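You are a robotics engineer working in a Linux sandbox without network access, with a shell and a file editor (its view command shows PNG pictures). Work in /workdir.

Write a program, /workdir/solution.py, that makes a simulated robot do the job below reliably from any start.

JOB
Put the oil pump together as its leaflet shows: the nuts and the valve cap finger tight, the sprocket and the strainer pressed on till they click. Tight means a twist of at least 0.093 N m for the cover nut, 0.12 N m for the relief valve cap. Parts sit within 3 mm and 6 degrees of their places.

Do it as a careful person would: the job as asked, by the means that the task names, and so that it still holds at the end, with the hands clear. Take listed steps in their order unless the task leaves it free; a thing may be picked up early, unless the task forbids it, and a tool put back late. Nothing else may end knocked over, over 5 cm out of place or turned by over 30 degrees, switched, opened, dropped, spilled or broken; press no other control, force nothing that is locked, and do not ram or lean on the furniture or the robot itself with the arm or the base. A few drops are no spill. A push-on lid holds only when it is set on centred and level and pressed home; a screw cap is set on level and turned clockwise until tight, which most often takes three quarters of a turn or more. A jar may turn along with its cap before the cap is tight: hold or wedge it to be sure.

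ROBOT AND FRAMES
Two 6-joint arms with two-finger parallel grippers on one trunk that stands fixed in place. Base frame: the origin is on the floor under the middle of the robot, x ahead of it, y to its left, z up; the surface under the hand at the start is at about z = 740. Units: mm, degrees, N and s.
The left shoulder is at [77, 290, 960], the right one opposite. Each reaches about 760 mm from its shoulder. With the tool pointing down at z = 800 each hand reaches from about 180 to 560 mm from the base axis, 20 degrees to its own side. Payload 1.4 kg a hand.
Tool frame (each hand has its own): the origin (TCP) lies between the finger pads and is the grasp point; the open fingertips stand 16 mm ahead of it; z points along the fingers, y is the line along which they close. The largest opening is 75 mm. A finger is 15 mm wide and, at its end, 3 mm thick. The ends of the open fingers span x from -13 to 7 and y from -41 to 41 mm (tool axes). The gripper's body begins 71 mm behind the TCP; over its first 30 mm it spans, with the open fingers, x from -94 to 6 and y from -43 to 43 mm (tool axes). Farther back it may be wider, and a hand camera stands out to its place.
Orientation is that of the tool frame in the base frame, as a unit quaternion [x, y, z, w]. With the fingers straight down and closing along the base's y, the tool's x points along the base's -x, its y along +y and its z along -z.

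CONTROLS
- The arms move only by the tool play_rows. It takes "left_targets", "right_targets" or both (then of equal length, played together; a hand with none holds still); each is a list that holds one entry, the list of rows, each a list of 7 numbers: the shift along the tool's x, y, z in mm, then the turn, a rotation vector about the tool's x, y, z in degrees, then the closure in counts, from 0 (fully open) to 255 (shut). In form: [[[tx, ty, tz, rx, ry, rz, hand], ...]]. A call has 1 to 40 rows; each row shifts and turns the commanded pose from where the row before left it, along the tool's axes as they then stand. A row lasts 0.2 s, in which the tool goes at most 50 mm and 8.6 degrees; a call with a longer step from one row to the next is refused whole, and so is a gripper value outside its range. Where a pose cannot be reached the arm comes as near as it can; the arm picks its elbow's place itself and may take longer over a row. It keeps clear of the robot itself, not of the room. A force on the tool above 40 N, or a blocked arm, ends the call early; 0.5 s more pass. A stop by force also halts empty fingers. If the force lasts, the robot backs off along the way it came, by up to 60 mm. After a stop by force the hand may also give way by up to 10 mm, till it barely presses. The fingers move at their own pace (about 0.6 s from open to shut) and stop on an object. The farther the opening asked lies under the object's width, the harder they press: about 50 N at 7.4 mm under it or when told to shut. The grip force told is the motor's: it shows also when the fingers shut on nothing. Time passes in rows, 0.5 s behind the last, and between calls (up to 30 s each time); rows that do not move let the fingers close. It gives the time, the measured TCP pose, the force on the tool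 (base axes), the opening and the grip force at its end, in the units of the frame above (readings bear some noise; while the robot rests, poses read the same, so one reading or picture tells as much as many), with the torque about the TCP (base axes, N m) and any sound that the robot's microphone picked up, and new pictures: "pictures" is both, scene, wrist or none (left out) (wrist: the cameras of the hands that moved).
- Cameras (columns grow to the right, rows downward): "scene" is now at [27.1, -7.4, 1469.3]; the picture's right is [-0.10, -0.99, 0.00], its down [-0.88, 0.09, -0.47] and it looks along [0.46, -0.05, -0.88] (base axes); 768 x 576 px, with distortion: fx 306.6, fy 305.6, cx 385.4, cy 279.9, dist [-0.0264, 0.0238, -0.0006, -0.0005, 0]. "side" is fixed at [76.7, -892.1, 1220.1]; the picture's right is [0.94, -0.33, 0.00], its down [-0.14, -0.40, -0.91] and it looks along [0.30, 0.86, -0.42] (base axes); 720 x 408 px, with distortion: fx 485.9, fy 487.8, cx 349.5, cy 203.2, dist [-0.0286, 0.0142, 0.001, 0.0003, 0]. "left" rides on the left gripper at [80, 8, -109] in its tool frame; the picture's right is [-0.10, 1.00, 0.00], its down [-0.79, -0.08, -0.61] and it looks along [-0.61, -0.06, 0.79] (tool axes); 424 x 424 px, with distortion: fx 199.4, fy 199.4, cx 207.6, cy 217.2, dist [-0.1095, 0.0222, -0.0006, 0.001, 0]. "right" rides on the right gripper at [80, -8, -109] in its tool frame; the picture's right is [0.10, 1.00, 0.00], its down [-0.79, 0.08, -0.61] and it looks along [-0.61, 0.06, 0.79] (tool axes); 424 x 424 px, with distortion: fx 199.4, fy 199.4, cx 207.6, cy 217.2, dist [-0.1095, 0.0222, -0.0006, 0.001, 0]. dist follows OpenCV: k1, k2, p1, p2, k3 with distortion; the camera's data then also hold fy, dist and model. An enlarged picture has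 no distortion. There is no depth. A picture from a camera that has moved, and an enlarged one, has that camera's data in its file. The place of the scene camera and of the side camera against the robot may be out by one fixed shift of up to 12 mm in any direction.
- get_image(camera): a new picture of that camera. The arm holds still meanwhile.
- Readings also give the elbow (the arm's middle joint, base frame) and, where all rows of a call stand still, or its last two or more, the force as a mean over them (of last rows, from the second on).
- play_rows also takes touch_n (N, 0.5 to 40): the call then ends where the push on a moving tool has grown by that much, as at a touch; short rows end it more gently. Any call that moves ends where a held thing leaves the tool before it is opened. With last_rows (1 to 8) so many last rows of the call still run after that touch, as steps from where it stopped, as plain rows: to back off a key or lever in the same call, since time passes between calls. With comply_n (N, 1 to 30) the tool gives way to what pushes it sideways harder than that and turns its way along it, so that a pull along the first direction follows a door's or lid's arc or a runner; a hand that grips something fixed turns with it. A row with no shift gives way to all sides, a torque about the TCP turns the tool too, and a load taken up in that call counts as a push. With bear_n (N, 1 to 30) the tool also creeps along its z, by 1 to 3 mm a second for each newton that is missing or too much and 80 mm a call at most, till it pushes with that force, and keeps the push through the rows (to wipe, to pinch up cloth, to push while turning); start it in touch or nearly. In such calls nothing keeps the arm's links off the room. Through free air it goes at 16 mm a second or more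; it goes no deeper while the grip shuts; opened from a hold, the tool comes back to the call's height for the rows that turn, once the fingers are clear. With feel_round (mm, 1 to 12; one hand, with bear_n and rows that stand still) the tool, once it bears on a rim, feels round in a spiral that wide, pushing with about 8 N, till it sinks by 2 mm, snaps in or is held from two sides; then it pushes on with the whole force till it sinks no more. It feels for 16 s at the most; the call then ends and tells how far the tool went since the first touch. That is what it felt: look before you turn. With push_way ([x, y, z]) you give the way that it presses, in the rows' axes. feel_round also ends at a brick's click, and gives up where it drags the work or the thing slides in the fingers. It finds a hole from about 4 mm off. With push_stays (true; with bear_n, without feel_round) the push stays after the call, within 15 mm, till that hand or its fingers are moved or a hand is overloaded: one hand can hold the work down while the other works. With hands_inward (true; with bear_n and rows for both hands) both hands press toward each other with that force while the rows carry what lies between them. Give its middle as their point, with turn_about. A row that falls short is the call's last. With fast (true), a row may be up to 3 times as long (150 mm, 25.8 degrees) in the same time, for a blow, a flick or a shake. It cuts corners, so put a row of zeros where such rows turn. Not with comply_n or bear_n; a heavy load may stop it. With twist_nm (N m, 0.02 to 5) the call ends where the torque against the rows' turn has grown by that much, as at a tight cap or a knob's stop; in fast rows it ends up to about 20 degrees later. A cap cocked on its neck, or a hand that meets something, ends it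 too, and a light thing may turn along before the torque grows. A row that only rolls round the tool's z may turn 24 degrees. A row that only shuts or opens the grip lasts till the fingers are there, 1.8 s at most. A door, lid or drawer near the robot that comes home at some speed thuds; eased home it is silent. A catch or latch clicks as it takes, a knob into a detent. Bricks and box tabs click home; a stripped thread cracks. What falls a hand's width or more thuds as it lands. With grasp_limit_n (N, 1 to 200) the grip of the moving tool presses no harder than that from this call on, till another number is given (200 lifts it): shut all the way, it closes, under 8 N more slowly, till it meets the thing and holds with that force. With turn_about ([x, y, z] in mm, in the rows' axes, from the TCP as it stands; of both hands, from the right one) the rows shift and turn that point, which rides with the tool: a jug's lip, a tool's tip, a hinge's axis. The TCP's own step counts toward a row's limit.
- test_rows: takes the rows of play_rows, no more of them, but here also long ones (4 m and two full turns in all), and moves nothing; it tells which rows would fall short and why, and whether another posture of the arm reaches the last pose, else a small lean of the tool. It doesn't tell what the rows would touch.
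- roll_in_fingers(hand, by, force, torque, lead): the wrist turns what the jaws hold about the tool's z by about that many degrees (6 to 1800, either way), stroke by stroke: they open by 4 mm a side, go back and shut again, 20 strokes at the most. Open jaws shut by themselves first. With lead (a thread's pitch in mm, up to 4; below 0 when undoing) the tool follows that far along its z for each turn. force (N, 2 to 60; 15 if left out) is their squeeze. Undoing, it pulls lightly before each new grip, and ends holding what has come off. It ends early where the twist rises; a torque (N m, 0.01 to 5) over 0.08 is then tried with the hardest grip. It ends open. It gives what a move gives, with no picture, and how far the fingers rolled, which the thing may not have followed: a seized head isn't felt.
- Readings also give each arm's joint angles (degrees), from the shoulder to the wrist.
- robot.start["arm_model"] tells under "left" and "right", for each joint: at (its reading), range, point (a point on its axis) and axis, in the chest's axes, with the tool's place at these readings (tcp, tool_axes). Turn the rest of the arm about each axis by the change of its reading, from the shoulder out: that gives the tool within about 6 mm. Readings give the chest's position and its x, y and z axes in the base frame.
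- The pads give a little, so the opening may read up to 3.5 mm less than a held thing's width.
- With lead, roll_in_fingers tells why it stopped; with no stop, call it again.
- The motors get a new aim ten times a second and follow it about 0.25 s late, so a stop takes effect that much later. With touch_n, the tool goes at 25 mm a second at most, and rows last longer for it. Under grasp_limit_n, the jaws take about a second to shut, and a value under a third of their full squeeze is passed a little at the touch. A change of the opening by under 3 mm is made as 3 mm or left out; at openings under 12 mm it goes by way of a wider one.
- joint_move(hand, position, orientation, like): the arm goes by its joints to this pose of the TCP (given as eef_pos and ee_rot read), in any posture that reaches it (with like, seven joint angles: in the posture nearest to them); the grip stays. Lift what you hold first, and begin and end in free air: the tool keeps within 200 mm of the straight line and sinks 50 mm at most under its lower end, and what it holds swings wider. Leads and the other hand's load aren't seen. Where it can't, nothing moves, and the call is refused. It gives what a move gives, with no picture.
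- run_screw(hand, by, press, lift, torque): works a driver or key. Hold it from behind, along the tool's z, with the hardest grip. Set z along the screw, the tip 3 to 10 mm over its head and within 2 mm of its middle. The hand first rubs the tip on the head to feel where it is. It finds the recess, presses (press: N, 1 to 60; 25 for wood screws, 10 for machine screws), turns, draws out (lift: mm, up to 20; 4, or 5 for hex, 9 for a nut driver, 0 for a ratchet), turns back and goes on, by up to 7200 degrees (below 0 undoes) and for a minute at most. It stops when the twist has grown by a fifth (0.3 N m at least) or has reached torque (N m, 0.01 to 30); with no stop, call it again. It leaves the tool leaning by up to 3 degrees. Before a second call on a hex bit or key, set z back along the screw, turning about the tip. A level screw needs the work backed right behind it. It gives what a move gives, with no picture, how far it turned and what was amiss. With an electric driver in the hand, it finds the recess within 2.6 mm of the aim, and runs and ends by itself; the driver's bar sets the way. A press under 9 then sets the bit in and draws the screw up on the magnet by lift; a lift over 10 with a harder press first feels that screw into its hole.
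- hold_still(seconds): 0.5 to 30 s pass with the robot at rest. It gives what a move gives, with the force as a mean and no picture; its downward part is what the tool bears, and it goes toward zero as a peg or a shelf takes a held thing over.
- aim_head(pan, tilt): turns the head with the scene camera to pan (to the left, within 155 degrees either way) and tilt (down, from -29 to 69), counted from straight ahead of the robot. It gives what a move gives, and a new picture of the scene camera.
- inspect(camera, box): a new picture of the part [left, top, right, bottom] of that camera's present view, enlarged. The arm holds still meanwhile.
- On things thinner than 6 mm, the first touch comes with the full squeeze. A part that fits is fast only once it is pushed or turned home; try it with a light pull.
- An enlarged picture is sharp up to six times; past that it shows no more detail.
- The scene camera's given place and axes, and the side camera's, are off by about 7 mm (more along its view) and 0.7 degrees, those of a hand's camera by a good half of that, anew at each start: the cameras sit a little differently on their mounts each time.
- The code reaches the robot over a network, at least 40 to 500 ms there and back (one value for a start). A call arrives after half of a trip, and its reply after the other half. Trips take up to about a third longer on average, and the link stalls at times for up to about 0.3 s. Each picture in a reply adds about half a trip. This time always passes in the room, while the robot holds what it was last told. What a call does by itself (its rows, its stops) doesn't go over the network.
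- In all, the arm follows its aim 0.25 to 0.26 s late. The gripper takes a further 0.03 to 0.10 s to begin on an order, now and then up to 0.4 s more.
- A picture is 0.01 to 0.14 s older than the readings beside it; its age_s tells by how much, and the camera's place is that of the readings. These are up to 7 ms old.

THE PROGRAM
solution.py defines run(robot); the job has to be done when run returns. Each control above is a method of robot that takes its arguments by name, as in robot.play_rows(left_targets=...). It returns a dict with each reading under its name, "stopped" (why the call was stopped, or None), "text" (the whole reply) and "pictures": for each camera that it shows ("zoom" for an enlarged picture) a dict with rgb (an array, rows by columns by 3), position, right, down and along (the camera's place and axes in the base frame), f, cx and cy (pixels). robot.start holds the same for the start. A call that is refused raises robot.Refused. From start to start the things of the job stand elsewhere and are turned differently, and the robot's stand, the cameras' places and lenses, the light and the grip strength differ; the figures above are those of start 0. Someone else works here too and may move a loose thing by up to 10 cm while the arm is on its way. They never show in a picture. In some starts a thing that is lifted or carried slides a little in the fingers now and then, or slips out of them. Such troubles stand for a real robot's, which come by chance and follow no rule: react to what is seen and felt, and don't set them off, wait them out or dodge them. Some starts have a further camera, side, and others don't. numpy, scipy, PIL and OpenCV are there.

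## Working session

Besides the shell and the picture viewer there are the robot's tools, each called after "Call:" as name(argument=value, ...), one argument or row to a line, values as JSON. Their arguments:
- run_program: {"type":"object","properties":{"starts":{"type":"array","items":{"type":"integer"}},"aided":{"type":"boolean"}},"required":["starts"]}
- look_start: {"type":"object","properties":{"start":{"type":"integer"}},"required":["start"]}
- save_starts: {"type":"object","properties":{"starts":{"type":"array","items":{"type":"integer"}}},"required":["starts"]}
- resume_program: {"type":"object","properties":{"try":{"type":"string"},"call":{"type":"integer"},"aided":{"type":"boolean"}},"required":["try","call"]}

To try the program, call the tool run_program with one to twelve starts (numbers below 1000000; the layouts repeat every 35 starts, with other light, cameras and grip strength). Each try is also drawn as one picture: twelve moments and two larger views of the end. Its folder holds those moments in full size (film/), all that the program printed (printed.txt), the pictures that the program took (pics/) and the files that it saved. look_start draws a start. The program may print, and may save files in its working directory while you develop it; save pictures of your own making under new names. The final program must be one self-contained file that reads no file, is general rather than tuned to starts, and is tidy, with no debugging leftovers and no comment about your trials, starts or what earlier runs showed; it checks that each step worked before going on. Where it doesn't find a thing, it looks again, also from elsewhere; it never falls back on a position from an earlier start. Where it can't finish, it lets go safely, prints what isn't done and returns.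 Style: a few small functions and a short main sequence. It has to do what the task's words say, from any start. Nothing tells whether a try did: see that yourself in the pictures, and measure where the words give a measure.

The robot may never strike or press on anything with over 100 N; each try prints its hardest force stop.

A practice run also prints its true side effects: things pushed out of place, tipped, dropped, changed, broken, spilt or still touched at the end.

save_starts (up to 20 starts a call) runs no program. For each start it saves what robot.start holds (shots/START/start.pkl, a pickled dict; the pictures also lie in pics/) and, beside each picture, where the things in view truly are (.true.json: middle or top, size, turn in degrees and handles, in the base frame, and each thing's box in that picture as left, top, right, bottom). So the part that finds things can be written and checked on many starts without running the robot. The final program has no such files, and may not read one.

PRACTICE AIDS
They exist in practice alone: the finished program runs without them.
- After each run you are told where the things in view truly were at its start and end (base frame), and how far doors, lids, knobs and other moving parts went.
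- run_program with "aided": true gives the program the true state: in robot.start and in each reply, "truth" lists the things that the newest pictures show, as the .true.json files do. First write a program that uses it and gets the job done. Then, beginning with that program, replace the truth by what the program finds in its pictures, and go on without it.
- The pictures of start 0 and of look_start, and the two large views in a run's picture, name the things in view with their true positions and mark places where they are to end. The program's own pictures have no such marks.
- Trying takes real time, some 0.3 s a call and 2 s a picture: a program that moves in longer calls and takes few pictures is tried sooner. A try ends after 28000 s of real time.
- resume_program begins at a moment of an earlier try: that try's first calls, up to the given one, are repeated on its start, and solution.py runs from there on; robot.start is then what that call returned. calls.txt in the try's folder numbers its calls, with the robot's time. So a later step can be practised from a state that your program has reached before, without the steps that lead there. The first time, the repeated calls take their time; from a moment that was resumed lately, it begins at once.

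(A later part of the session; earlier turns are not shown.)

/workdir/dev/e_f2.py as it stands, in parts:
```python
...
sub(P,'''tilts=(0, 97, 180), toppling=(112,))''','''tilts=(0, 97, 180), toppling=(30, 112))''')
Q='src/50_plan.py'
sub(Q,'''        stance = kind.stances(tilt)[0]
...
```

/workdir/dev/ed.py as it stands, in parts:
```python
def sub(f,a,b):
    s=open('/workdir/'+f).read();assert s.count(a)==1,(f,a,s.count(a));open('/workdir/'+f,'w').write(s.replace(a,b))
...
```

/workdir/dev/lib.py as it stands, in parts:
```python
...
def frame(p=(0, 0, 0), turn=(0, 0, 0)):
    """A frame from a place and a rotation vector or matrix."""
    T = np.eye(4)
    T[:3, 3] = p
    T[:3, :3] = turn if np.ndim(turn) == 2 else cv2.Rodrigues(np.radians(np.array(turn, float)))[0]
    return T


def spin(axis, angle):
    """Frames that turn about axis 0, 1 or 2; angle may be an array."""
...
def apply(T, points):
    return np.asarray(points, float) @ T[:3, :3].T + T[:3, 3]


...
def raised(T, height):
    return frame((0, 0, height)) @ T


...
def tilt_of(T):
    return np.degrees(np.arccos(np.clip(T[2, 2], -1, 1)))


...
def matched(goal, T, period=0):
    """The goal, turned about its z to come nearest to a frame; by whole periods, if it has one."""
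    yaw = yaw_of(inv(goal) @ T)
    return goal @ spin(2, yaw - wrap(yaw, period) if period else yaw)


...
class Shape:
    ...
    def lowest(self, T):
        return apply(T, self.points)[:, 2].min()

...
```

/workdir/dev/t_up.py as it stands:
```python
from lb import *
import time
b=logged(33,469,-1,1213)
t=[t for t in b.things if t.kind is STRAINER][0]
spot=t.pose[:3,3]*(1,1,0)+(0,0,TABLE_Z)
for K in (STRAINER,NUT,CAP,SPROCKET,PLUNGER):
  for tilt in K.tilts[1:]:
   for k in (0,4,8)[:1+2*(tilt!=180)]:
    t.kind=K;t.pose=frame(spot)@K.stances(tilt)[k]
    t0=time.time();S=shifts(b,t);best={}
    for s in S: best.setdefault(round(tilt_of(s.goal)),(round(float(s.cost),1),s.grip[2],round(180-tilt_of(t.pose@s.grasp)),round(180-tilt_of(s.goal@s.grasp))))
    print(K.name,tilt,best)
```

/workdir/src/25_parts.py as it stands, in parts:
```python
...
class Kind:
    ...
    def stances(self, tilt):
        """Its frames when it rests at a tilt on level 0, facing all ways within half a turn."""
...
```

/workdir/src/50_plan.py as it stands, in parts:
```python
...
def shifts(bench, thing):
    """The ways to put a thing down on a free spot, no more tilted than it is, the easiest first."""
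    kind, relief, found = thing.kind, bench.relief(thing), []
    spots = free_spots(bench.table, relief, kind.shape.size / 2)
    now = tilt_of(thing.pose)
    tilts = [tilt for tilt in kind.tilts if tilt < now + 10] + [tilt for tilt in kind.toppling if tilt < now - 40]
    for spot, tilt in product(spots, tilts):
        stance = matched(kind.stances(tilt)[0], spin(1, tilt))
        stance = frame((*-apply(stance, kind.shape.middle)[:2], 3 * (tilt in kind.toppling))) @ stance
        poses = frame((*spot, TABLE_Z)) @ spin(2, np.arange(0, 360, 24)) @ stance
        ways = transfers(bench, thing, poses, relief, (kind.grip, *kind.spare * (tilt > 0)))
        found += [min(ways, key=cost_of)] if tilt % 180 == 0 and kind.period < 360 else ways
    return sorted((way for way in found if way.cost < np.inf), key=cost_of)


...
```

```bash
cd /workdir/dev; export OPENBLAS_NUM_THREADS=1; cat > e_f3.py <<'EOF'
from ed import *
Q='src/50_plan.py'
sub(Q,'''    now = tilt_of(thing.pose)
    tilts = [tilt for tilt in kind.tilts if tilt < now + 10] + [tilt for tilt in kind.toppling if tilt < now - 40]
    for spot, tilt in product(spots, tilts):
        stance = matched(kind.stances(tilt)[0], spin(1, tilt))
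        stance = frame((*-apply(stance, kind.shape.middle)[:2], 3 * (tilt in kind.toppling))) @ stance
''','''    stances = {tilt: kind.stances(tilt)[0] for tilt in kind.tilts if tilt < tilt_of(thing.pose) + 10}
    stances |= {tilt: raised(spin(1, tilt), 3 - kind.shape.lowest(spin(1, tilt)))
                for tilt in kind.toppling if tilt < tilt_of(thing.pose) - 40}
    for spot, (tilt, stance) in product(spots, stances.items()):
        stance = frame((*-apply(stance, kind.shape.middle)[:2], 0)) @ stance
''')
EOF
python3 e_f3.py; python3 build.py lib; python3 t_up.py | grep -v "cap\|plunger 90"; timeout 560 python3 study4.py a > /tmp/plans_f2.txt 2>&1; diff /tmp/plans_after.txt /tmp/plans_f2.txt; python3 --version; cat d_run.py; cat build.py
```

```text
strainer 74 {74: (4.4, 48, 14, 0), 0: (14.1, 48, 16, 66)}
strainer 74 {74: (0.8, 48, 0, 0), 0: (10.0, 48, 8, 66)}
strainer 74 {74: (0.7, 48, 0, 0), 0: (6.5, 48, 37, 37)}
strainer 180 {180: (0.7, 48, 0, 0), 100: (7.5, 48, 42, 38)}
nut 97 {30: (17.6, 13, 16, 51)}
nut 97 {30: (17.2, 13, 16, 51)}
nut 97 {30: (13.1, 13, 37, 30)}
nut 180 {180: (0.7, 13, 0, 0), 112: (5.8, 13, 31, 37)}
sprocket 135 {135: (5.3, 53, 0, 7), 60: (13.0, 53, 24, 51)}
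sprocket 135 {135: (5.3, 53, 0, 7), 60: (10.5, 53, 24, 51)}
sprocket 135 {135: (5.2, 53, 0, 7), 60: (9.7, 53, 37, 38)}
sprocket 180 {180: (3.7, 53, 0, 0), 135: (7.3, 53, 24, 22)}
plunger 180 {180: (0.7, 16, 0, 0), 112: (5.4, 16, 31, 37), 90: (38.0, 16, 52, 38)}
Python 3.13.15
B=[];_run=run;_print=print
def print(*a): say('PRINT',*a);_print(*a)
def status(b,arm,label):
    thing=arm.load;P=inv(b.body.pose)@arm.pose@thing.held;r=arm.reply
    say(f"  {label}: at",P[:3,3],'tilt %.1f'%tilt_of(P),'yaw %.0f'%yaw_of(P),'F',r[arm.name+'_force'],'Mz',r[arm.name+'_wrist_torque'][2],'w',arm.width,'lag %.1f'%arm.lag,(arm.stopped or '')[:40],r.get('heard') or '')
_settle=settle
def settle(b,arm,place):
    h=_settle(b,arm,place);say('  seen %.2f'%[e for e in LOG if e['tag']=='look'][-1]['fits'][0][2],'high %.1f'%(-99 if h is None else h),twist(inv(b.body.pose)@place.part.pose));return h
_overview=overview
def overview(robot):
    tr=robot.aim_head(pan=0,tilt=60).get('truth');v=_overview(robot);LOG.append(dict(tag='overview',truth=tr,jpg=cv2.imencode('.jpg',v.rgb,[cv2.IMWRITE_JPEG_QUALITY,97,cv2.IMWRITE_JPEG_SAMPLING_FACTOR,cv2.IMWRITE_JPEG_SAMPLING_FACTOR_444])[1],camera=v.camera,focal=v.focal,centre=v.centre));return v
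def state(b): return dict(tag='bench',body=b.body.pose,things=[(t.kind.name,t.pose,t.fitted) for t in b.things],fixtures=[(t.kind.name,t.pose) for t in b.fixtures],correction=b.correction,table=b.table,arms=[(a.foot,a.offsets,a.mount,a.magnify) for a in b.arms])
_survey=survey
def survey(b):
    B[:]=[b];_survey(b);LOG.append(state(b));say('survey',len([t for t in b.things if t.kind.grip]),'parts',[f'{t.kind.name} {tilt_of(t.pose):.0f}' for t in b.things if tilt_of(t.pose)>5])
_adjust=adjust
def adjust(arm,*a): arm.misses=_adjust(arm,*a);return arm.misses
_calibrate=calibrate
def calibrate(a,*x):
    try: _calibrate(a,*x)
    finally: say(a.name,'cal',getattr(a,'misses',None),'foot',(a.foot-a.stand)[:3,3],'off',a.offsets,'mag %.4f'%a.magnify)
_recognise=recognise
def recognise(v,kind,*a):
    r=_recognise(v,kind,*a)
    if hasattr(v,'entry'): v.entry['fits']=[(NAMES[id(kind.shape)],r[1],*r)];say('  recognised',kind.name,'%.2f'%r[0],r[1][:3,3],'tilt %.0f'%tilt_of(r[1]),'low %.1f'%kind.shape.lowest(r[1]))
    return r
_examine=examine
def examine(b,t):
    p=t.middle;r=_examine(b,t);say('  moved by',t.middle-p,r);LOG.append(state(b));return r
_mount=mount
def mount(b,place): say('>>',place.kind.name,'t',max(a.reply['time_s'] for a in b.arms));_mount(b,place)
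def run(robot):
    try: _run(robot)
    except Exception: print('Trace',traceback.format_exc()[-900:])
    finally: dump()
_run0=_run
HOME={'drive gear':[(-16,0,798)],'idler gear':[(16,0,779)],'pump cover':[(0,0,807)],'relief plunger':[(94,0,767)],'relief spring':[(94,0,792)],'cover nut':[(*s,806) for s in STUDS],'drive sprocket':[(-16,0,833)],'relief valve cap':[(94,0,816)],'pickup strainer':[(-92,0,806)]}
def _run(robot):
    _run0(robot)
    tr=robot.aim_head(pan=0,tilt=60).get('truth') or []
    for b in [t for t in tr if t['name']=='oil pump body']:
        T=inv(frame((*b['centre'][:2],0),(0,0,b['yaw'])))
        rows=[(min(norm(apply(T,t['centre'])-h) for h in HOME[t['name']]),t['tilt'],t['name']) for t in tr if t['name'] in HOME]
        _print('END',len(rows),'parts, worst %.1f mm %s;'%max(rows)[::2],'tilts',[(n,t) for _,t,n in rows if t>1])
_feed=feed
def feed(arm,goal,*a):
    m=_feed(arm,goal,*a);status(B[0],arm,f'fed {m}');return m
_push=Arm.push
def push(arm,T,p,f):
    _push(arm,T,p,f)
    if arm.load: status(B[0],arm,f'push {f}')
Arm.push=push
_swing=Arm.swing
def swing(arm,axis,angle,*a,**k):
    h=heading(arm.pose);m=arm.reply[arm.name+'_wrist_torque'][2];_swing(arm,axis,angle,*a,**k)
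    if arm.load: status(B[0],arm,'stroke %.0f of %.0f Mz0 %.2f'%((h-heading(arm.pose)+20)%360-20,-angle,m))
Arm.swing=swing
import sys,glob
main=sys.argv[1] if len(sys.argv)>1 else None
fs=[f for f in sorted(glob.glob('/workdir/src/[0-8]*.py'))]
lib=''.join(open(f).read() for f in fs)
open('/workdir/dev/lib.py','w').write(lib)
if main!='lib':
    src=lib+(open('/workdir/src/90_main.py').read() if glob.glob('/workdir/src/90_main.py') else '')
    if main: src+=''.join('\n'+open('/workdir/dev/'+m).read() for m in sys.argv[1:])
    compile(src,'solution.py','exec'); open('/workdir/solution.py','w').write(src)
```

```bash
cd /workdir/dev; export OPENBLAS_NUM_THREADS=1; python3 build.py d_log.py d_run.py; timeout 500 python3 mock.py 13 2>&1 | tail -4
```

```text
The oil pump is assembled.
MB 307 cpu 48 calls 558 looks 181
start 13 time 1504 looks 181
```

Call:
run_program(
  starts=[469,479,480,481,482,483,484,485,486,487,488,489],
  aided=true,
)

```text
start 469: the program ran to its end; ended at 1878 s after 1030 calls; force stops 0; side effects: none; picture: runs/034_start469/film.png
truly, at the start (base frame, mm): oil pump body middle [545.0, 92.0, 776.0], turned -79.0 degrees; drive gear middle [374.0, 257.0, 782.0], turned 140.0 degrees; idler gear middle [499.0, 301.0, 753.0], turned 90.0 degrees; pump cover middle [279.0, 218.0, 755.0], turned -81.0 degrees; relief plunger middle [377.0, -249.0, 751.0], turned -26.0 degrees; relief spring middle [423.0, -271.0, 754.0], turned 59.0 degrees; cover nut middle [283.0, -66.0, 746.0], turned 75.0 degrees; cover nut middle [279.0, -105.0, 746.0], turned -146.0 degrees; cover nut middle [353.0, 24.0, 746.0], turned 145.0 degrees; drive sprocket middle [352.0, 460.0, 750.0], turned -96.0 degrees; relief valve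 cap middle [533.0, -78.0, 749.0], turned 115.0 degrees; pickup strainer middle [423.0, -375.0, 757.0], turned 47.0 degrees; valve board middle [477.0, -220.0, 752.0], turned -90.0 degrees; gear board middle [528.0, 367.0, 749.0], turned -54.0 degrees
truly, at the end (base frame, mm): oil pump body middle [545.0, 92.0, 776.0], turned -79.0 degrees; drive gear middle [541.0, 107.0, 798.0], turned -28.0 degrees; idler gear middle [548.0, 76.0, 779.0], turned -17.0 degrees; pump cover middle [544.0, 91.0, 807.0], turned -79.0 degrees; relief plunger middle [563.0, -1.0, 767.0], turned -69.0 degrees; relief spring middle [564.0, 0.0, 792.0], turned 29.0 degrees; cover nut middle [565.0, 143.0, 806.0], turned 153.0 degrees; cover nut middle [506.0, 131.0, 806.0], turned -88.0 degrees; cover nut middle [554.0, 45.0, 806.0], turned 140.0 degrees; drive sprocket middle [541.0, 107.0, 833.0], turned 51.0 degrees; relief valve cap middle [563.0, -1.0, 816.0], turned 132.0 degrees; pickup strainer middle [527.0, 182.0, 806.0], turned -175.0 degrees; brake pad box right front ear middle [-124.0, -517.0, 741.0], turned to -0.0 degrees (shut 90.0, open 0.0); brake pad box inner wall middle [-76.0, -630.0, 741.0], turned to 0.0 degrees (shut 90.0, open 0.0); brake pad box wall top middle [-101.0, -630.0, 741.0], turned to -0.0 degrees (shut 90.0, open 0.0)
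truly, parts that move: brake pad box right front ear turns from 90 (shut) to 0 (open) degrees: -0 at the start, -0 to -0 on the way, -0 at the end; brake pad box inner wall turns from 90 (shut) to 0 (open) degrees: 0 at the start, 0 to 0 on the way, 0 at the end; brake pad box wall top turns from 90 (shut) to 0 (open) degrees: -0 at the start, -0 to -0 on the way, -0 at the end
The oil pump is assembled.
END 11 parts, worst 1.4 mm pump cover; tilts []
MB 319 cpu 108 calls 808 looks 211

start 479: the program ran to its end; ended at 1783 s after 965 calls; force stops 0; side effects: none; picture: runs/034_start479/film.png
truly, at the start (base frame, mm): oil pump body middle [473.0, 7.0, 776.0], turned 167.0 degrees; drive gear middle [570.0, 155.0, 782.0], turned -41.0 degrees; idler gear middle [318.0, 150.0, 753.0], turned -20.0 degrees; pump cover middle [414.0, 303.0, 755.0], turned -107.0 degrees; relief plunger middle [324.0, -185.0, 751.0], turned 90.0 degrees; relief spring middle [311.0, -75.0, 754.0], turned -111.0 degrees; cover nut middle [358.0, 148.0, 746.0], turned 143.0 degrees; cover nut middle [463.0, -255.0, 746.0], turned -38.0 degrees; cover nut middle [460.0, -365.0, 746.0], turned 157.0 degrees; drive sprocket middle [306.0, 373.0, 750.0], turned -139.0 degrees; relief valve cap middle [435.0, -139.0, 749.0], turned 27.0 degrees; pickup strainer middle [359.0, -225.0, 757.0], turned 89.0 degrees; valve board middle [527.0, -220.0, 752.0], turned -90.0 degrees; gear board middle [537.0, 360.0, 749.0], turned -90.0 degrees
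truly, at the end (base frame, mm): oil pump body middle [473.0, 7.0, 776.0], turned 167.0 degrees; drive gear middle [489.0, 3.0, 798.0], turned -63.0 degrees; idler gear middle [458.0, 11.0, 779.0], turned -75.0 degrees; pump cover middle [474.0, 7.0, 807.0], turned 167.0 degrees; relief plunger middle [381.0, 28.0, 767.0], turned 159.0 degrees; relief spring middle [381.0, 27.0, 792.0], turned 99.0 degrees; cover nut middle [427.0, 17.0, 806.0], turned -173.0 degrees; cover nut middle [512.0, -32.0, 806.0], turned -42.0 degrees; cover nut middle [525.0, 26.0, 806.0], turned -157.0 degrees; drive sprocket middle [489.0, 3.0, 833.0], turned -138.0 degrees; relief valve cap middle [382.0, 28.0, 816.0], turned 87.0 degrees; pickup strainer middle [563.0, -13.0, 806.0], turned 157.0 degrees; brake pad box right front ear middle [-74.0, -517.0, 741.0], turned to -0.0 degrees (shut 90.0, open 0.0); brake pad box inner wall middle [-26.0, -630.0, 741.0], turned to 0.0 degrees (shut 90.0, open 0.0); brake pad box wall top middle [-51.0, -630.0, 741.0], turned to -0.0 degrees (shut 90.0, open 0.0); brake pad box front wall middle [-76.0, -630.0, 741.0], turned to -0.0 degrees (shut 90.0, open 0.0)
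truly, parts that move: brake pad box right front ear turns from 90 (shut) to 0 (open) degrees: -0 at the start, -0 to -0 on the way, -0 at the end; brake pad box inner wall turns from 90 (shut) to 0 (open) degrees: 0 at the start, 0 to 0 on the way, 0 at the end; brake pad box wall top turns from 90 (shut) to 0 (open) degrees: -0 at the start, -0 to -0 on the way, -0 at the end; brake pad box front wall turns from 90 (shut) to 0 (open) degrees: -0 at the start, -0 to -0 on the way, -0 at the end
The oil pump is assembled.
END 11 parts, worst 1.2 mm relief spring; tilts []
MB 312 cpu 104 calls 755 looks 199

start 480: the program ran to its end; ended at 1526 s after 820 calls; force stops 0; side effects: none; picture: runs/034_start480/film.png
truly, at the start (base frame, mm): oil pump body middle [384.0, -61.0, 776.0], turned -174.0 degrees; drive gear middle [578.0, 253.0, 782.0], turned -177.0 degrees; idler gear middle [517.0, 195.0, 753.0], turned 78.0 degrees; pump cover middle [324.0, 179.0, 755.0], turned -67.0 degrees; relief plunger middle [539.0, -381.0, 751.0], turned -119.0 degrees; relief spring middle [543.0, -71.0, 754.0], turned 30.0 degrees; cover nut middle [658.0, -290.0, 746.0], turned -147.0 degrees; cover nut middle [631.0, -252.0, 746.0], turned 166.0 degrees; cover nut middle [333.0, -247.0, 746.0], turned 161.0 degrees; drive sprocket middle [396.0, 457.0, 750.0], turned 123.0 degrees; relief valve cap middle [391.0, -423.0, 749.0], turned 63.0 degrees; pickup strainer middle [367.0, -355.0, 757.0], turned -74.0 degrees; gear board middle [461.0, 320.0, 749.0], turned -91.0 degrees; valve board middle [477.0, -270.0, 752.0], turned -90.0 degrees
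truly, at the end (base frame, mm): oil pump body middle [384.0, -61.0, 776.0], turned -174.0 degrees; drive gear middle [400.0, -60.0, 798.0], turned 151.0 degrees; idler gear middle [368.0, -63.0, 779.0], turned 63.0 degrees; pump cover middle [384.0, -61.0, 807.0], turned -174.0 degrees; relief plunger middle [290.0, -71.0, 767.0], turned -70.0 degrees; relief spring middle [290.0, -71.0, 792.0], turned 101.0 degrees; cover nut middle [426.0, -27.0, 806.0], turned -95.0 degrees; cover nut middle [433.0, -86.0, 806.0], turned -161.0 degrees; cover nut middle [337.0, -66.0, 806.0], turned -107.0 degrees; drive sprocket middle [400.0, -60.0, 833.0], turned 91.0 degrees; relief valve cap middle [290.0, -71.0, 816.0], turned 167.0 degrees; pickup strainer middle [475.0, -52.0, 806.0], turned -163.0 degrees; gear board middle [461.0, 320.0, 749.0], turned -91.0 degrees; valve board middle [477.0, -270.0, 752.0], turned -90.0 degrees; brake pad box right front ear middle [-124.0, -567.0, 741.0], turned to -0.0 degrees (shut 90.0, open 0.0)
truly, parts that move: brake pad box right front ear turns from 90 (shut) to 0 (open) degrees: -0 at the start, -0 to -0 on the way, -0 at the end; brake pad box inner wall turns from 90 (shut) to 0 (open) degrees: 0 at the start, 0 to 0 on the way, 0 at the end; brake pad box wall top turns from 90 (shut) to 0 (open) degrees: -0 at the start, -0 to -0 on the way, -0 at the end; brake pad box front wall turns from 90 (shut) to 0 (open) degrees: -0 at the start, -0 to -0 on the way, -0 at the end
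Attempt 1 at the nut: the right arm did not arrive: it was held up.
The oil pump is assembled.
END 11 parts, worst 0.9 mm cover nut; tilts []
MB 314 cpu 114 calls 616 looks 181

start 481: the program ran to its end; ended at 1682 s after 877 calls; force stops 0; side effects: none; picture: runs/034_start481/film.png
truly, at the start (base frame, mm): oil pump body middle [348.0, -318.0, 776.0], turned -47.0 degrees; drive gear middle [413.0, -89.0, 782.0], turned -10.0 degrees; idler gear middle [412.0, -203.0, 753.0], turned 35.0 degrees; pump cover middle [553.0, -56.0, 755.0], turned -103.0 degrees; relief plunger middle [253.0, -425.0, 751.0], turned -92.0 degrees; relief spring middle [167.0, -776.0, 754.0], turned -128.0 degrees; cover nut middle [209.0, -475.0, 746.0], turned 49.0 degrees; cover nut middle [184.0, -394.0, 746.0], turned -150.0 degrees; cover nut middle [61.0, -729.0, 746.0], turned 86.0 degrees; drive sprocket middle [486.0, -453.0, 750.0], turned -80.0 degrees; relief valve cap middle [95.0, -484.0, 749.0], turned 128.0 degrees; pickup strainer middle [298.0, -464.0, 757.0], turned 124.0 degrees; valve board middle [182.0, -634.0, 752.0], turned -135.0 degrees; gear board middle [599.0, -231.0, 749.0], turned -135.0 degrees
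truly, at the end (base frame, mm): oil pump body middle [349.0, -318.0, 776.0], turned -47.0 degrees; drive gear middle [337.0, -306.0, 798.0], turned -38.0 degrees; idler gear middle [359.0, -330.0, 779.0], turned 11.0 degrees; pump cover middle [349.0, -318.0, 807.0], turned -47.0 degrees; relief plunger middle [413.0, -387.0, 767.0], turned -100.0 degrees; relief spring middle [412.0, -387.0, 792.0], turned -69.0 degrees; cover nut middle [381.0, -352.0, 806.0], turned 19.0 degrees; cover nut middle [339.0, -264.0, 806.0], turned -67.0 degrees; cover nut middle [295.0, -305.0, 806.0], turned 47.0 degrees; drive sprocket middle [337.0, -306.0, 833.0], turned -63.0 degrees; relief valve cap middle [413.0, -386.0, 816.0], turned -17.0 degrees; pickup strainer middle [286.0, -251.0, 806.0], turned -65.0 degrees; valve board middle [182.0, -634.0, 752.0], turned -135.0 degrees
Attempt 1 at the valve cap: the valve cap is not where it was.
The oil pump is assembled.
END 11 parts, worst 1.1 mm relief spring; tilts []
MB 308 cpu 161 calls 630 looks 224

start 482: the program ran to its end; ended at 1750 s after 815 calls; force stops 0; side effects: none; picture: runs/034_start482/film.png
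truly, at the start (base frame, mm): oil pump body middle [401.0, 133.0, 776.0], turned 0.0 degrees; drive gear middle [340.0, 243.0, 782.0], turned -178.0 degrees; idler gear middle [525.0, 327.0, 753.0], turned -154.0 degrees; pump cover middle [312.0, 412.0, 755.0], turned 7.0 degrees; relief plunger middle [235.0, -33.0, 751.0], turned -40.0 degrees; relief spring middle [343.0, -292.0, 754.0], turned -15.0 degrees; cover nut middle [361.0, -225.0, 746.0], turned -138.0 degrees; cover nut middle [345.0, -48.0, 746.0], turned 74.0 degrees; cover nut middle [467.0, -394.0, 746.0], turned -8.0 degrees; drive sprocket middle [364.0, -52.0, 759.0], turned 81.0 degrees; relief valve cap middle [284.0, -214.0, 749.0], turned 60.0 degrees; pickup strainer middle [506.0, 15.0, 757.0], turned 87.0 degrees; gear board middle [437.0, 360.0, 749.0], turned -90.0 degrees; valve board middle [427.0, -220.0, 752.0], turned -90.0 degrees; oil pump leaflet middle [691.0, 136.0, 873.0], turned -97.0 degrees
truly, at the end (base frame, mm): oil pump body middle [401.0, 133.0, 776.0], turned 0.0 degrees; drive gear middle [385.0, 133.0, 798.0], turned -26.0 degrees; idler gear middle [417.0, 133.0, 779.0], turned 138.0 degrees; pump cover middle [401.0, 133.0, 807.0], turned 0.0 degrees; relief plunger middle [495.0, 133.0, 767.0], turned 14.0 degrees; relief spring middle [494.0, 133.0, 792.0], turned -46.0 degrees; cover nut middle [355.0, 163.0, 806.0], turned -10.0 degrees; cover nut middle [448.0, 133.0, 806.0], turned 149.0 degrees; cover nut middle [355.0, 103.0, 806.0], turned 98.0 degrees; drive sprocket middle [385.0, 133.0, 833.0], turned -173.0 degrees; relief valve cap middle [495.0, 133.0, 816.0], turned 140.0 degrees; pickup strainer middle [309.0, 134.0, 806.0], turned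 -84.0 degrees; gear board middle [437.0, 360.0, 749.0], turned -90.0 degrees; valve board middle [427.0, -222.0, 752.0], turned -90.0 degrees
truly, parts that move: brake pad box right front ear turns from 90 (shut) to 0 (open) degrees: -0 at the start, -0 to -0 on the way, -0 at the end; brake pad box front wall turns from 90 (shut) to 0 (open) degrees: -0 at the start, -0 to -0 on the way, -0 at the end; brake pad box inner wall turns from 90 (shut) to 0 (open) degrees: 0 at the start, 0 to 0 on the way, 0 at the end
Attempt 1 at the strainer: the strainer is not where it was.
The oil pump is assembled.
END 11 parts, worst 1.0 mm relief spring; tilts []
MB 321 cpu 154 calls 617 looks 175

start 483: the program ran to its end; ended at 1852 s after 956 calls; force stops 0; side effects: none; picture: runs/034_start483/film.png
truly, at the start (base frame, mm): oil pump body middle [491.0, -49.0, 776.0], turned -93.0 degrees; drive gear middle [437.0, 193.0, 782.0], turned 67.0 degrees; idler gear middle [385.0, 110.0, 753.0], turned 71.0 degrees; pump cover middle [337.0, -57.0, 755.0], turned -91.0 degrees; relief plunger middle [622.0, -183.0, 751.0], turned -121.0 degrees; relief spring middle [600.0, -238.0, 754.0], turned -26.0 degrees; cover nut middle [412.0, -507.0, 746.0], turned 80.0 degrees; cover nut middle [406.0, -413.0, 746.0], turned -98.0 degrees; cover nut middle [603.0, -330.0, 746.0], turned -92.0 degrees; drive sprocket middle [387.0, 324.0, 750.0], turned 8.0 degrees; relief valve cap middle [310.0, -305.0, 749.0], turned 96.0 degrees; pickup strainer middle [577.0, -425.0, 774.0], turned -110.0 degrees; valve board middle [527.0, -347.0, 752.0], turned -86.0 degrees; gear board middle [537.0, 260.0, 749.0], turned -90.0 degrees
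truly, at the end (base frame, mm): oil pump body middle [491.0, -49.0, 776.0], turned -93.0 degrees; drive gear middle [491.0, -33.0, 798.0], turned 88.0 degrees; idler gear middle [490.0, -65.0, 779.0], turned 64.0 degrees; pump cover middle [491.0, -49.0, 807.0], turned -93.0 degrees; relief plunger middle [487.0, -143.0, 767.0], turned -100.0 degrees; relief spring middle [485.0, -142.0, 792.0], turned -9.0 degrees; cover nut middle [463.0, -2.0, 806.0], turned 147.0 degrees; cover nut middle [523.0, -4.0, 806.0], turned 28.0 degrees; cover nut middle [489.0, -96.0, 806.0], turned -42.0 degrees; drive sprocket middle [491.0, -33.0, 833.0], turned -91.0 degrees; relief valve cap middle [486.0, -143.0, 816.0], turned -122.0 degrees; pickup strainer middle [495.0, 43.0, 806.0], turned -57.0 degrees; brake pad box right front ear middle [-74.0, -617.0, 741.0], turned to -0.0 degrees (shut 90.0, open 0.0); valve board middle [526.0, -347.0, 752.0], turned -87.0 degrees
truly, parts that move: brake pad box right front ear turns from 90 (shut) to 0 (open) degrees: -0 at the start, -0 to -0 on the way, -0 at the end; brake pad box inner wall turns from 90 (shut) to 0 (open) degrees: 0 at the start, 0 to 0 on the way, 0 at the end; brake pad box right side turns from 90 (shut) to 0 (open) degrees: 0 at the start, 0 to 0 on the way, 0 at the end; brake pad box wall top turns from 90 (shut) to 0 (open) degrees: -0 at the start, -0 to -0 on the way, -0 at the end
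The oil pump is assembled.
END 11 parts, worst 1.4 mm relief spring; tilts []
MB 312 cpu 102 calls 750 looks 195

start 484: the program ran to its end; ended at 1772 s after 928 calls; force stops 0; side effects: none; picture: runs/034_start484/film.png
truly, at the start (base frame, mm): oil pump body middle [452.0, -24.0, 776.0], turned -85.0 degrees; drive gear middle [591.0, 295.0, 782.0], turned -141.0 degrees; idler gear middle [406.0, 334.0, 753.0], turned 1.0 degrees; pump cover middle [347.0, 208.0, 755.0], turned -106.0 degrees; relief plunger middle [550.0, -150.0, 751.0], turned 176.0 degrees; relief spring middle [343.0, -384.0, 754.0], turned 112.0 degrees; cover nut middle [339.0, -97.0, 746.0], turned -134.0 degrees; cover nut middle [293.0, 53.0, 746.0], turned 115.0 degrees; cover nut middle [380.0, -369.0, 746.0], turned -142.0 degrees; drive sprocket middle [434.0, 413.0, 750.0], turned -70.0 degrees; relief valve cap middle [332.0, -153.0, 749.0], turned 10.0 degrees; pickup strainer middle [350.0, -294.0, 757.0], turned 138.0 degrees; gear board middle [487.0, 260.0, 749.0], turned -90.0 degrees; valve board middle [477.0, -320.0, 752.0], turned -90.0 degrees
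truly, at the end (base frame, mm): oil pump body middle [452.0, -24.0, 776.0], turned -85.0 degrees; drive gear middle [450.0, -9.0, 798.0], turned -170.0 degrees; idler gear middle [453.0, -40.0, 779.0], turned -23.0 degrees; pump cover middle [452.0, -25.0, 807.0], turned -85.0 degrees; relief plunger middle [460.0, -118.0, 767.0], turned 92.0 degrees; relief spring middle [460.0, -118.0, 792.0], turned -79.0 degrees; cover nut middle [456.0, -71.0, 806.0], turned -95.0 degrees; cover nut middle [478.0, 24.0, 806.0], turned 87.0 degrees; cover nut middle [418.0, 19.0, 806.0], turned -25.0 degrees; drive sprocket middle [450.0, -9.0, 833.0], turned -98.0 degrees; relief valve cap middle [460.0, -118.0, 816.0], turned 66.0 degrees; pickup strainer middle [444.0, 68.0, 806.0], turned 156.0 degrees; valve board middle [477.0, -320.0, 752.0], turned -90.0 degrees
truly, parts that move: brake pad box right front ear turns from 90 (shut) to 0 (open) degrees: -0 at the start, -0 to -0 on the way, -0 at the end; brake pad box inner wall turns from 90 (shut) to 0 (open) degrees: 0 at the start, 0 to 0 on the way, 0 at the end
Attempt 1 at the cover: the left arm did not arrive: stopped in row 4 (left hand): the held thing left the tool; the commanded pose is now the measured one.
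The oil pump is assembled.
END 11 parts, worst 1.1 mm drive sprocket; tilts []
MB 334 cpu 123 calls 713 looks 192

start 485: the program ran to its end; ended at 1540 s after 734 calls; force stops 0; side effects: none; picture: runs/034_start485/film.png
truly, at the start (base frame, mm): oil pump body middle [411.0, -63.0, 776.0], turned 85.0 degrees; drive gear middle [637.0, 304.0, 782.0], turned 168.0 degrees; idler gear middle [560.0, 203.0, 753.0], turned -117.0 degrees; pump cover middle [327.0, 175.0, 755.0], turned -116.0 degrees; relief plunger middle [523.0, -57.0, 751.0], turned 76.0 degrees; relief spring middle [582.0, -396.0, 754.0], turned -90.0 degrees; cover nut middle [399.0, -392.0, 746.0], turned -3.0 degrees; cover nut middle [289.0, -164.0, 746.0], turned -57.0 degrees; cover nut middle [270.0, -478.0, 746.0], turned -173.0 degrees; drive sprocket middle [414.0, 297.0, 750.0], turned 54.0 degrees; relief valve cap middle [561.0, -293.0, 749.0], turned -135.0 degrees; pickup strainer middle [565.0, -187.0, 757.0], turned 34.0 degrees; gear board middle [487.0, 210.0, 749.0], turned -90.0 degrees; valve board middle [505.0, -384.0, 752.0], turned -96.0 degrees
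truly, at the end (base frame, mm): oil pump body middle [411.0, -63.0, 776.0], turned 85.0 degrees; drive gear middle [410.0, -79.0, 798.0], turned 121.0 degrees; idler gear middle [413.0, -47.0, 779.0], turned 160.0 degrees; pump cover middle [412.0, -64.0, 807.0], turned 85.0 degrees; relief plunger middle [419.0, 30.0, 767.0], turned 82.0 degrees; relief spring middle [419.0, 30.0, 792.0], turned -39.0 degrees; cover nut middle [377.0, -106.0, 806.0], turned 6.0 degrees; cover nut middle [415.0, -16.0, 806.0], turned -96.0 degrees; cover nut middle [437.0, -112.0, 806.0], turned -64.0 degrees; drive sprocket middle [410.0, -79.0, 833.0], turned -50.0 degrees; relief valve cap middle [419.0, 31.0, 816.0], turned -95.0 degrees; pickup strainer middle [403.0, -155.0, 806.0], turned 104.0 degrees; valve board middle [504.0, -384.0, 752.0], turned -96.0 degrees
truly, parts that move: brake pad box right front ear turns from 90 (shut) to 0 (open) degrees: -0 at the start, -0 to -0 on the way, -0 at the end
The oil pump is assembled.
END 11 parts, worst 1.4 mm pump cover; tilts []
MB 303 cpu 94 calls 558 looks 165

start 486: the program ran to its end; ended at 3303 s after 1738 calls; force stops 1, the hardest at 40 N; side effects: none; picture: runs/034_start486/film.png
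truly, at the start (base frame, mm): oil pump body middle [298.0, -135.0, 776.0], turned -96.0 degrees; drive gear middle [482.0, 404.0, 782.0], turned 47.0 degrees; idler gear middle [476.0, 336.0, 753.0], turned -29.0 degrees; pump cover middle [296.0, 368.0, 755.0], turned -117.0 degrees; relief plunger middle [355.0, -344.0, 751.0], turned 77.0 degrees; relief spring middle [404.0, -166.0, 747.0], turned -14.0 degrees; cover nut middle [432.0, -361.0, 746.0], turned -77.0 degrees; cover nut middle [412.0, -140.0, 746.0], turned -164.0 degrees; cover nut middle [533.0, -45.0, 746.0], turned -74.0 degrees; drive sprocket middle [445.0, 163.0, 764.0], turned 3.0 degrees; relief valve cap middle [640.0, -288.0, 752.0], turned 112.0 degrees; pickup strainer middle [335.0, -456.0, 757.0], turned -145.0 degrees; gear board middle [483.0, 194.0, 749.0], turned -62.0 degrees; valve board middle [587.0, -190.0, 752.0], turned -85.0 degrees
truly, at the end (base frame, mm): oil pump body middle [298.0, -135.0, 776.0], turned -96.0 degrees; drive gear middle [300.0, -120.0, 798.0], turned -11.0 degrees; idler gear middle [297.0, -151.0, 779.0], turned -113.0 degrees; pump cover middle [299.0, -136.0, 807.0], turned -96.0 degrees; relief plunger middle [289.0, -229.0, 767.0], turned 96.0 degrees; relief spring middle [288.0, -230.0, 792.0], turned 48.0 degrees; cover nut middle [333.0, -93.0, 806.0], turned 12.0 degrees; cover nut middle [294.0, -182.0, 806.0], turned 179.0 degrees; cover nut middle [273.0, -87.0, 806.0], turned -107.0 degrees; drive sprocket middle [445.0, 163.0, 764.0], turned 3.0 degrees; relief valve cap middle [289.0, -229.0, 816.0], turned -118.0 degrees; pickup strainer middle [335.0, -456.0, 757.0], turned -145.0 degrees; brake pad box right front ear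 middle [-124.0, -567.0, 741.0], turned to -0.0 degrees (shut 90.0, open 0.0)
truly, parts that move: brake pad box right front ear turns from 90 (shut) to 0 (open) degrees: -0 at the start, -0 to -0 on the way, -0 at the end; brake pad box inner wall turns from 90 (shut) to 0 (open) degrees: 0 at the start, 0 to 0 on the way, 0 at the end; brake pad box wall top turns from 90 (shut) to 0 (open) degrees: -0 at the start, -0 to -0 on the way, -0 at the end; brake pad box front wall turns from 90 (shut) to 0 (open) degrees: -0 at the start, -0 to -0 on the way, -0 at the end
Attempt 1 at the nut: the nut is not where it was.
Attempt 1 at the spring: the spring is not seen in its place.
Attempt 1 at the valve cap: the valve cap is not seen in the hand.
Attempt 2 at the valve cap: the valve cap is not home.
Attempt 3 at the valve cap: the valve cap is not home.
Attempt 4 at the valve cap: the valve cap is not home.
Attempt 5 at the valve cap: the valve cap is not home.
Attempt 6 at the valve cap: the valve cap is not home.
Attempt 7 at the valve cap: the valve cap is not home.
Attempt 8 at the valve cap: the valve cap is not home.
Not done: valve cap, sprocket, strainer.
END 11 parts, worst 416.3 mm pickup strainer; tilts [('drive sprocket', 37), ('pickup strainer', 74)]
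MB 331 cpu 310 calls 1226 looks 393

start 487: the program ran to its end; ended at 3491 s after 1926 calls; force stops 0; side effects: none; picture: runs/034_start487/film.png
truly, at the start (base frame, mm): oil pump body middle [460.0, 36.0, 776.0], turned -90.0 degrees; drive gear middle [330.0, 81.0, 782.0], turned -81.0 degrees; idler gear middle [558.0, 147.0, 753.0], turned -86.0 degrees; pump cover middle [320.0, 289.0, 755.0], turned -77.0 degrees; relief plunger middle [356.0, -135.0, 751.0], turned -44.0 degrees; relief spring middle [584.0, -11.0, 754.0], turned 168.0 degrees; cover nut middle [606.0, -286.0, 746.0], turned -83.0 degrees; cover nut middle [331.0, -51.0, 746.0], turned 133.0 degrees; cover nut middle [560.0, -125.0, 746.0], turned 16.0 degrees; drive sprocket middle [362.0, 407.0, 750.0], turned 53.0 degrees; relief valve cap middle [482.0, -321.0, 749.0], turned -54.0 degrees; pickup strainer middle [390.0, -452.0, 757.0], turned -103.0 degrees; gear board middle [487.0, 310.0, 749.0], turned -90.0 degrees; valve board middle [455.0, -239.0, 752.0], turned -107.0 degrees
truly, at the end (base frame, mm): oil pump body middle [460.0, 36.0, 776.0], turned -90.0 degrees; drive gear middle [461.0, 52.0, 798.0], turned 106.0 degrees; idler gear middle [461.0, 20.0, 779.0], turned 52.0 degrees; pump cover middle [461.0, 36.0, 807.0], turned -90.0 degrees; relief plunger middle [461.0, -58.0, 767.0], turned -72.0 degrees; relief spring middle [461.0, -57.0, 792.0], turned 161.0 degrees; cover nut middle [430.0, 82.0, 806.0], turned 39.0 degrees; cover nut middle [461.0, -11.0, 806.0], turned -147.0 degrees; cover nut middle [490.0, 82.0, 806.0], turned 32.0 degrees; drive sprocket middle [362.0, 407.0, 750.0], turned 53.0 degrees; relief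 valve cap middle [461.0, -58.0, 816.0], turned 9.0 degrees; pickup strainer middle [390.0, -452.0, 757.0], turned -103.0 degrees; valve board middle [455.0, -239.0, 752.0], turned -107.0 degrees; gear board middle [487.0, 310.0, 749.0], turned -90.0 degrees; brake pad box right front ear middle [-124.0, -567.0, 741.0], turned to -0.0 degrees (shut 90.0, open 0.0)
truly, parts that move: brake pad box right front ear turns from 90 (shut) to 0 (open) degrees: -0 at the start, -0 to -0 on the way, -0 at the end; brake pad box inner wall turns from 90 (shut) to 0 (open) degrees: 0 at the start, 0 to 0 on the way, 0 at the end; brake pad box wall top turns from 90 (shut) to 0 (open) degrees: -0 at the start, -0 to -0 on the way, -0 at the end; brake pad box front wall turns from 90 (shut) to 0 (open) degrees: -0 at the start, -0 to -0 on the way, -0 at the end
Attempt 1 at the idler gear: the left arm did not arrive: stopped in row 5 (left hand): the held thing left the tool; the commanded pose is now the measured one.
Attempt 1 at the nut: the nut is not where it was.
Attempt 1 at the valve cap: the valve cap is not home.
Attempt 2 at the valve cap: the valve cap is not home.
Attempt 3 at the valve cap: the valve cap is not home.
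Attempt 4 at the valve cap: the valve cap is not home.
Attempt 5 at the valve cap: the valve cap is not home.
Attempt 6 at the valve cap: the valve cap is not home.
Attempt 7 at the valve cap: the valve cap is not home.
Attempt 8 at the valve cap: the valve cap is not home.
Not done: valve cap, sprocket, strainer.
END 11 parts, worst 586.3 mm pickup strainer; tilts [('pickup strainer', 74)]
MB 329 cpu 263 calls 1390 looks 417

start 488: the program ran to its end; ended at 1519 s after 730 calls; force stops 0; side effects: none; picture: runs/034_start488/film.png
truly, at the start (base frame, mm): oil pump body middle [350.0, 1.0, 776.0], turned 176.0 degrees; drive gear middle [629.0, 364.0, 782.0], turned 6.0 degrees; idler gear middle [543.0, 58.0, 753.0], turned -53.0 degrees; pump cover middle [355.0, 273.0, 755.0], turned -34.0 degrees; relief plunger middle [454.0, -372.0, 751.0], turned -47.0 degrees; relief spring middle [552.0, -99.0, 754.0], turned 63.0 degrees; cover nut middle [344.0, -141.0, 746.0], turned 30.0 degrees; cover nut middle [391.0, -100.0, 746.0], turned -99.0 degrees; cover nut middle [407.0, -208.0, 746.0], turned -139.0 degrees; drive sprocket middle [274.0, 127.0, 750.0], turned -106.0 degrees; relief valve cap middle [292.0, -261.0, 749.0], turned -48.0 degrees; pickup strainer middle [566.0, -45.0, 757.0], turned -7.0 degrees; valve board middle [477.0, -220.0, 752.0], turned -90.0 degrees; gear board middle [487.0, 360.0, 749.0], turned -90.0 degrees
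truly, at the end (base frame, mm): oil pump body middle [350.0, 1.0, 776.0], turned 176.0 degrees; drive gear middle [366.0, 0.0, 798.0], turned -72.0 degrees; idler gear middle [334.0, 2.0, 779.0], turned -47.0 degrees; pump cover middle [350.0, 0.0, 807.0], turned 176.0 degrees; relief plunger middle [256.0, 7.0, 767.0], turned -147.0 degrees; relief spring middle [256.0, 8.0, 792.0], turned 143.0 degrees; cover nut middle [394.0, -32.0, 806.0], turned 28.0 degrees; cover nut middle [303.0, 4.0, 806.0], turned -84.0 degrees; cover nut middle [397.0, 28.0, 806.0], turned -86.0 degrees; drive sprocket middle [366.0, 0.0, 833.0], turned -73.0 degrees; relief valve cap middle [256.0, 7.0, 816.0], turned 74.0 degrees; pickup strainer middle [441.0, -5.0, 806.0], turned -122.0 degrees; brake pad box right front ear middle [-124.0, -517.0, 741.0], turned to -0.0 degrees (shut 90.0, open 0.0); gear board middle [487.0, 360.0, 749.0], turned -90.0 degrees; brake pad box inner wall middle [-76.0, -630.0, 741.0], turned to 0.0 degrees (shut 90.0, open 0.0); valve board middle [477.0, -220.0, 752.0], turned -90.0 degrees
truly, parts that move: brake pad box right front ear turns from 90 (shut) to 0 (open) degrees: -0 at the start, -0 to -0 on the way, -0 at the end; brake pad box inner wall turns from 90 (shut) to 0 (open) degrees: 0 at the start, 0 to 0 on the way, 0 at the end; brake pad box wall top turns from 90 (shut) to 0 (open) degrees: -0 at the start, -0 to -0 on the way, -0 at the end; brake pad box front wall turns from 90 (shut) to 0 (open) degrees: -0 at the start, -0 to -0 on the way, -0 at the end
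The oil pump is assembled.
END 11 parts, worst 1.0 mm cover nut; tilts []
MB 311 cpu 91 calls 554 looks 165

start 489: the program ran to its end; ended at 1385 s after 731 calls; force stops 0; side effects: none; picture: runs/034_start489/film.png
truly, at the start (base frame, mm): oil pump body middle [393.0, 6.0, 776.0], turned -91.0 degrees; drive gear middle [568.0, 178.0, 782.0], turned 18.0 degrees; idler gear middle [401.0, 397.0, 753.0], turned -164.0 degrees; pump cover middle [286.0, 311.0, 755.0], turned 58.0 degrees; relief plunger middle [564.0, 61.0, 751.0], turned -99.0 degrees; relief spring middle [254.0, -306.0, 754.0], turned 25.0 degrees; cover nut middle [433.0, -190.0, 746.0], turned 60.0 degrees; cover nut middle [296.0, -128.0, 746.0], turned -157.0 degrees; cover nut middle [257.0, 22.0, 746.0], turned -47.0 degrees; drive sprocket middle [570.0, 405.0, 750.0], turned -5.0 degrees; relief valve cap middle [548.0, -37.0, 749.0], turned 27.0 degrees; pickup strainer middle [448.0, -321.0, 757.0], turned 114.0 degrees; gear board middle [487.0, 310.0, 749.0], turned -90.0 degrees; valve board middle [546.0, -294.0, 752.0], turned -118.0 degrees
truly, at the end (base frame, mm): oil pump body middle [393.0, 6.0, 776.0], turned -91.0 degrees; drive gear middle [393.0, 22.0, 798.0], turned -11.0 degrees; idler gear middle [392.0, -10.0, 779.0], turned 122.0 degrees; pump cover middle [393.0, 6.0, 807.0], turned -91.0 degrees; relief plunger middle [392.0, -88.0, 767.0], turned -124.0 degrees; relief spring middle [392.0, -88.0, 792.0], turned -146.0 degrees; cover nut middle [363.0, 53.0, 806.0], turned 99.0 degrees; cover nut middle [423.0, 52.0, 806.0], turned -159.0 degrees; cover nut middle [392.0, -41.0, 806.0], turned -90.0 degrees; drive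 sprocket middle [393.0, 22.0, 833.0], turned -60.0 degrees; relief valve cap middle [391.0, -88.0, 816.0], turned 69.0 degrees; pickup strainer middle [394.0, 98.0, 806.0], turned -90.0 degrees; gear board middle [487.0, 310.0, 749.0], turned -90.0 degrees; brake pad box right front ear middle [-123.0, -567.0, 741.0], turned to -0.0 degrees (shut 90.0, open 0.0)
truly, parts that move: brake pad box inner wall turns from 90 (shut) to 0 (open) degrees: 0 at the start, 0 to 0 on the way, 0 at the end; brake pad box right front ear turns from 90 (shut) to 0 (open) degrees: -0 at the start, -0 to -0 on the way, -0 at the end; brake pad box wall top turns from 90 (shut) to 0 (open) degrees: -0 at the start, -0 to -0 on the way, -0 at the end; brake pad box front wall turns from 90 (shut) to 0 (open) degrees: -0 at the start, -0 to -0 on the way, -0 at the end
The oil pump is assembled.
END 11 parts, worst 1.0 mm cover nut; tilts []
MB 313 cpu 90 calls 555 looks 165
```

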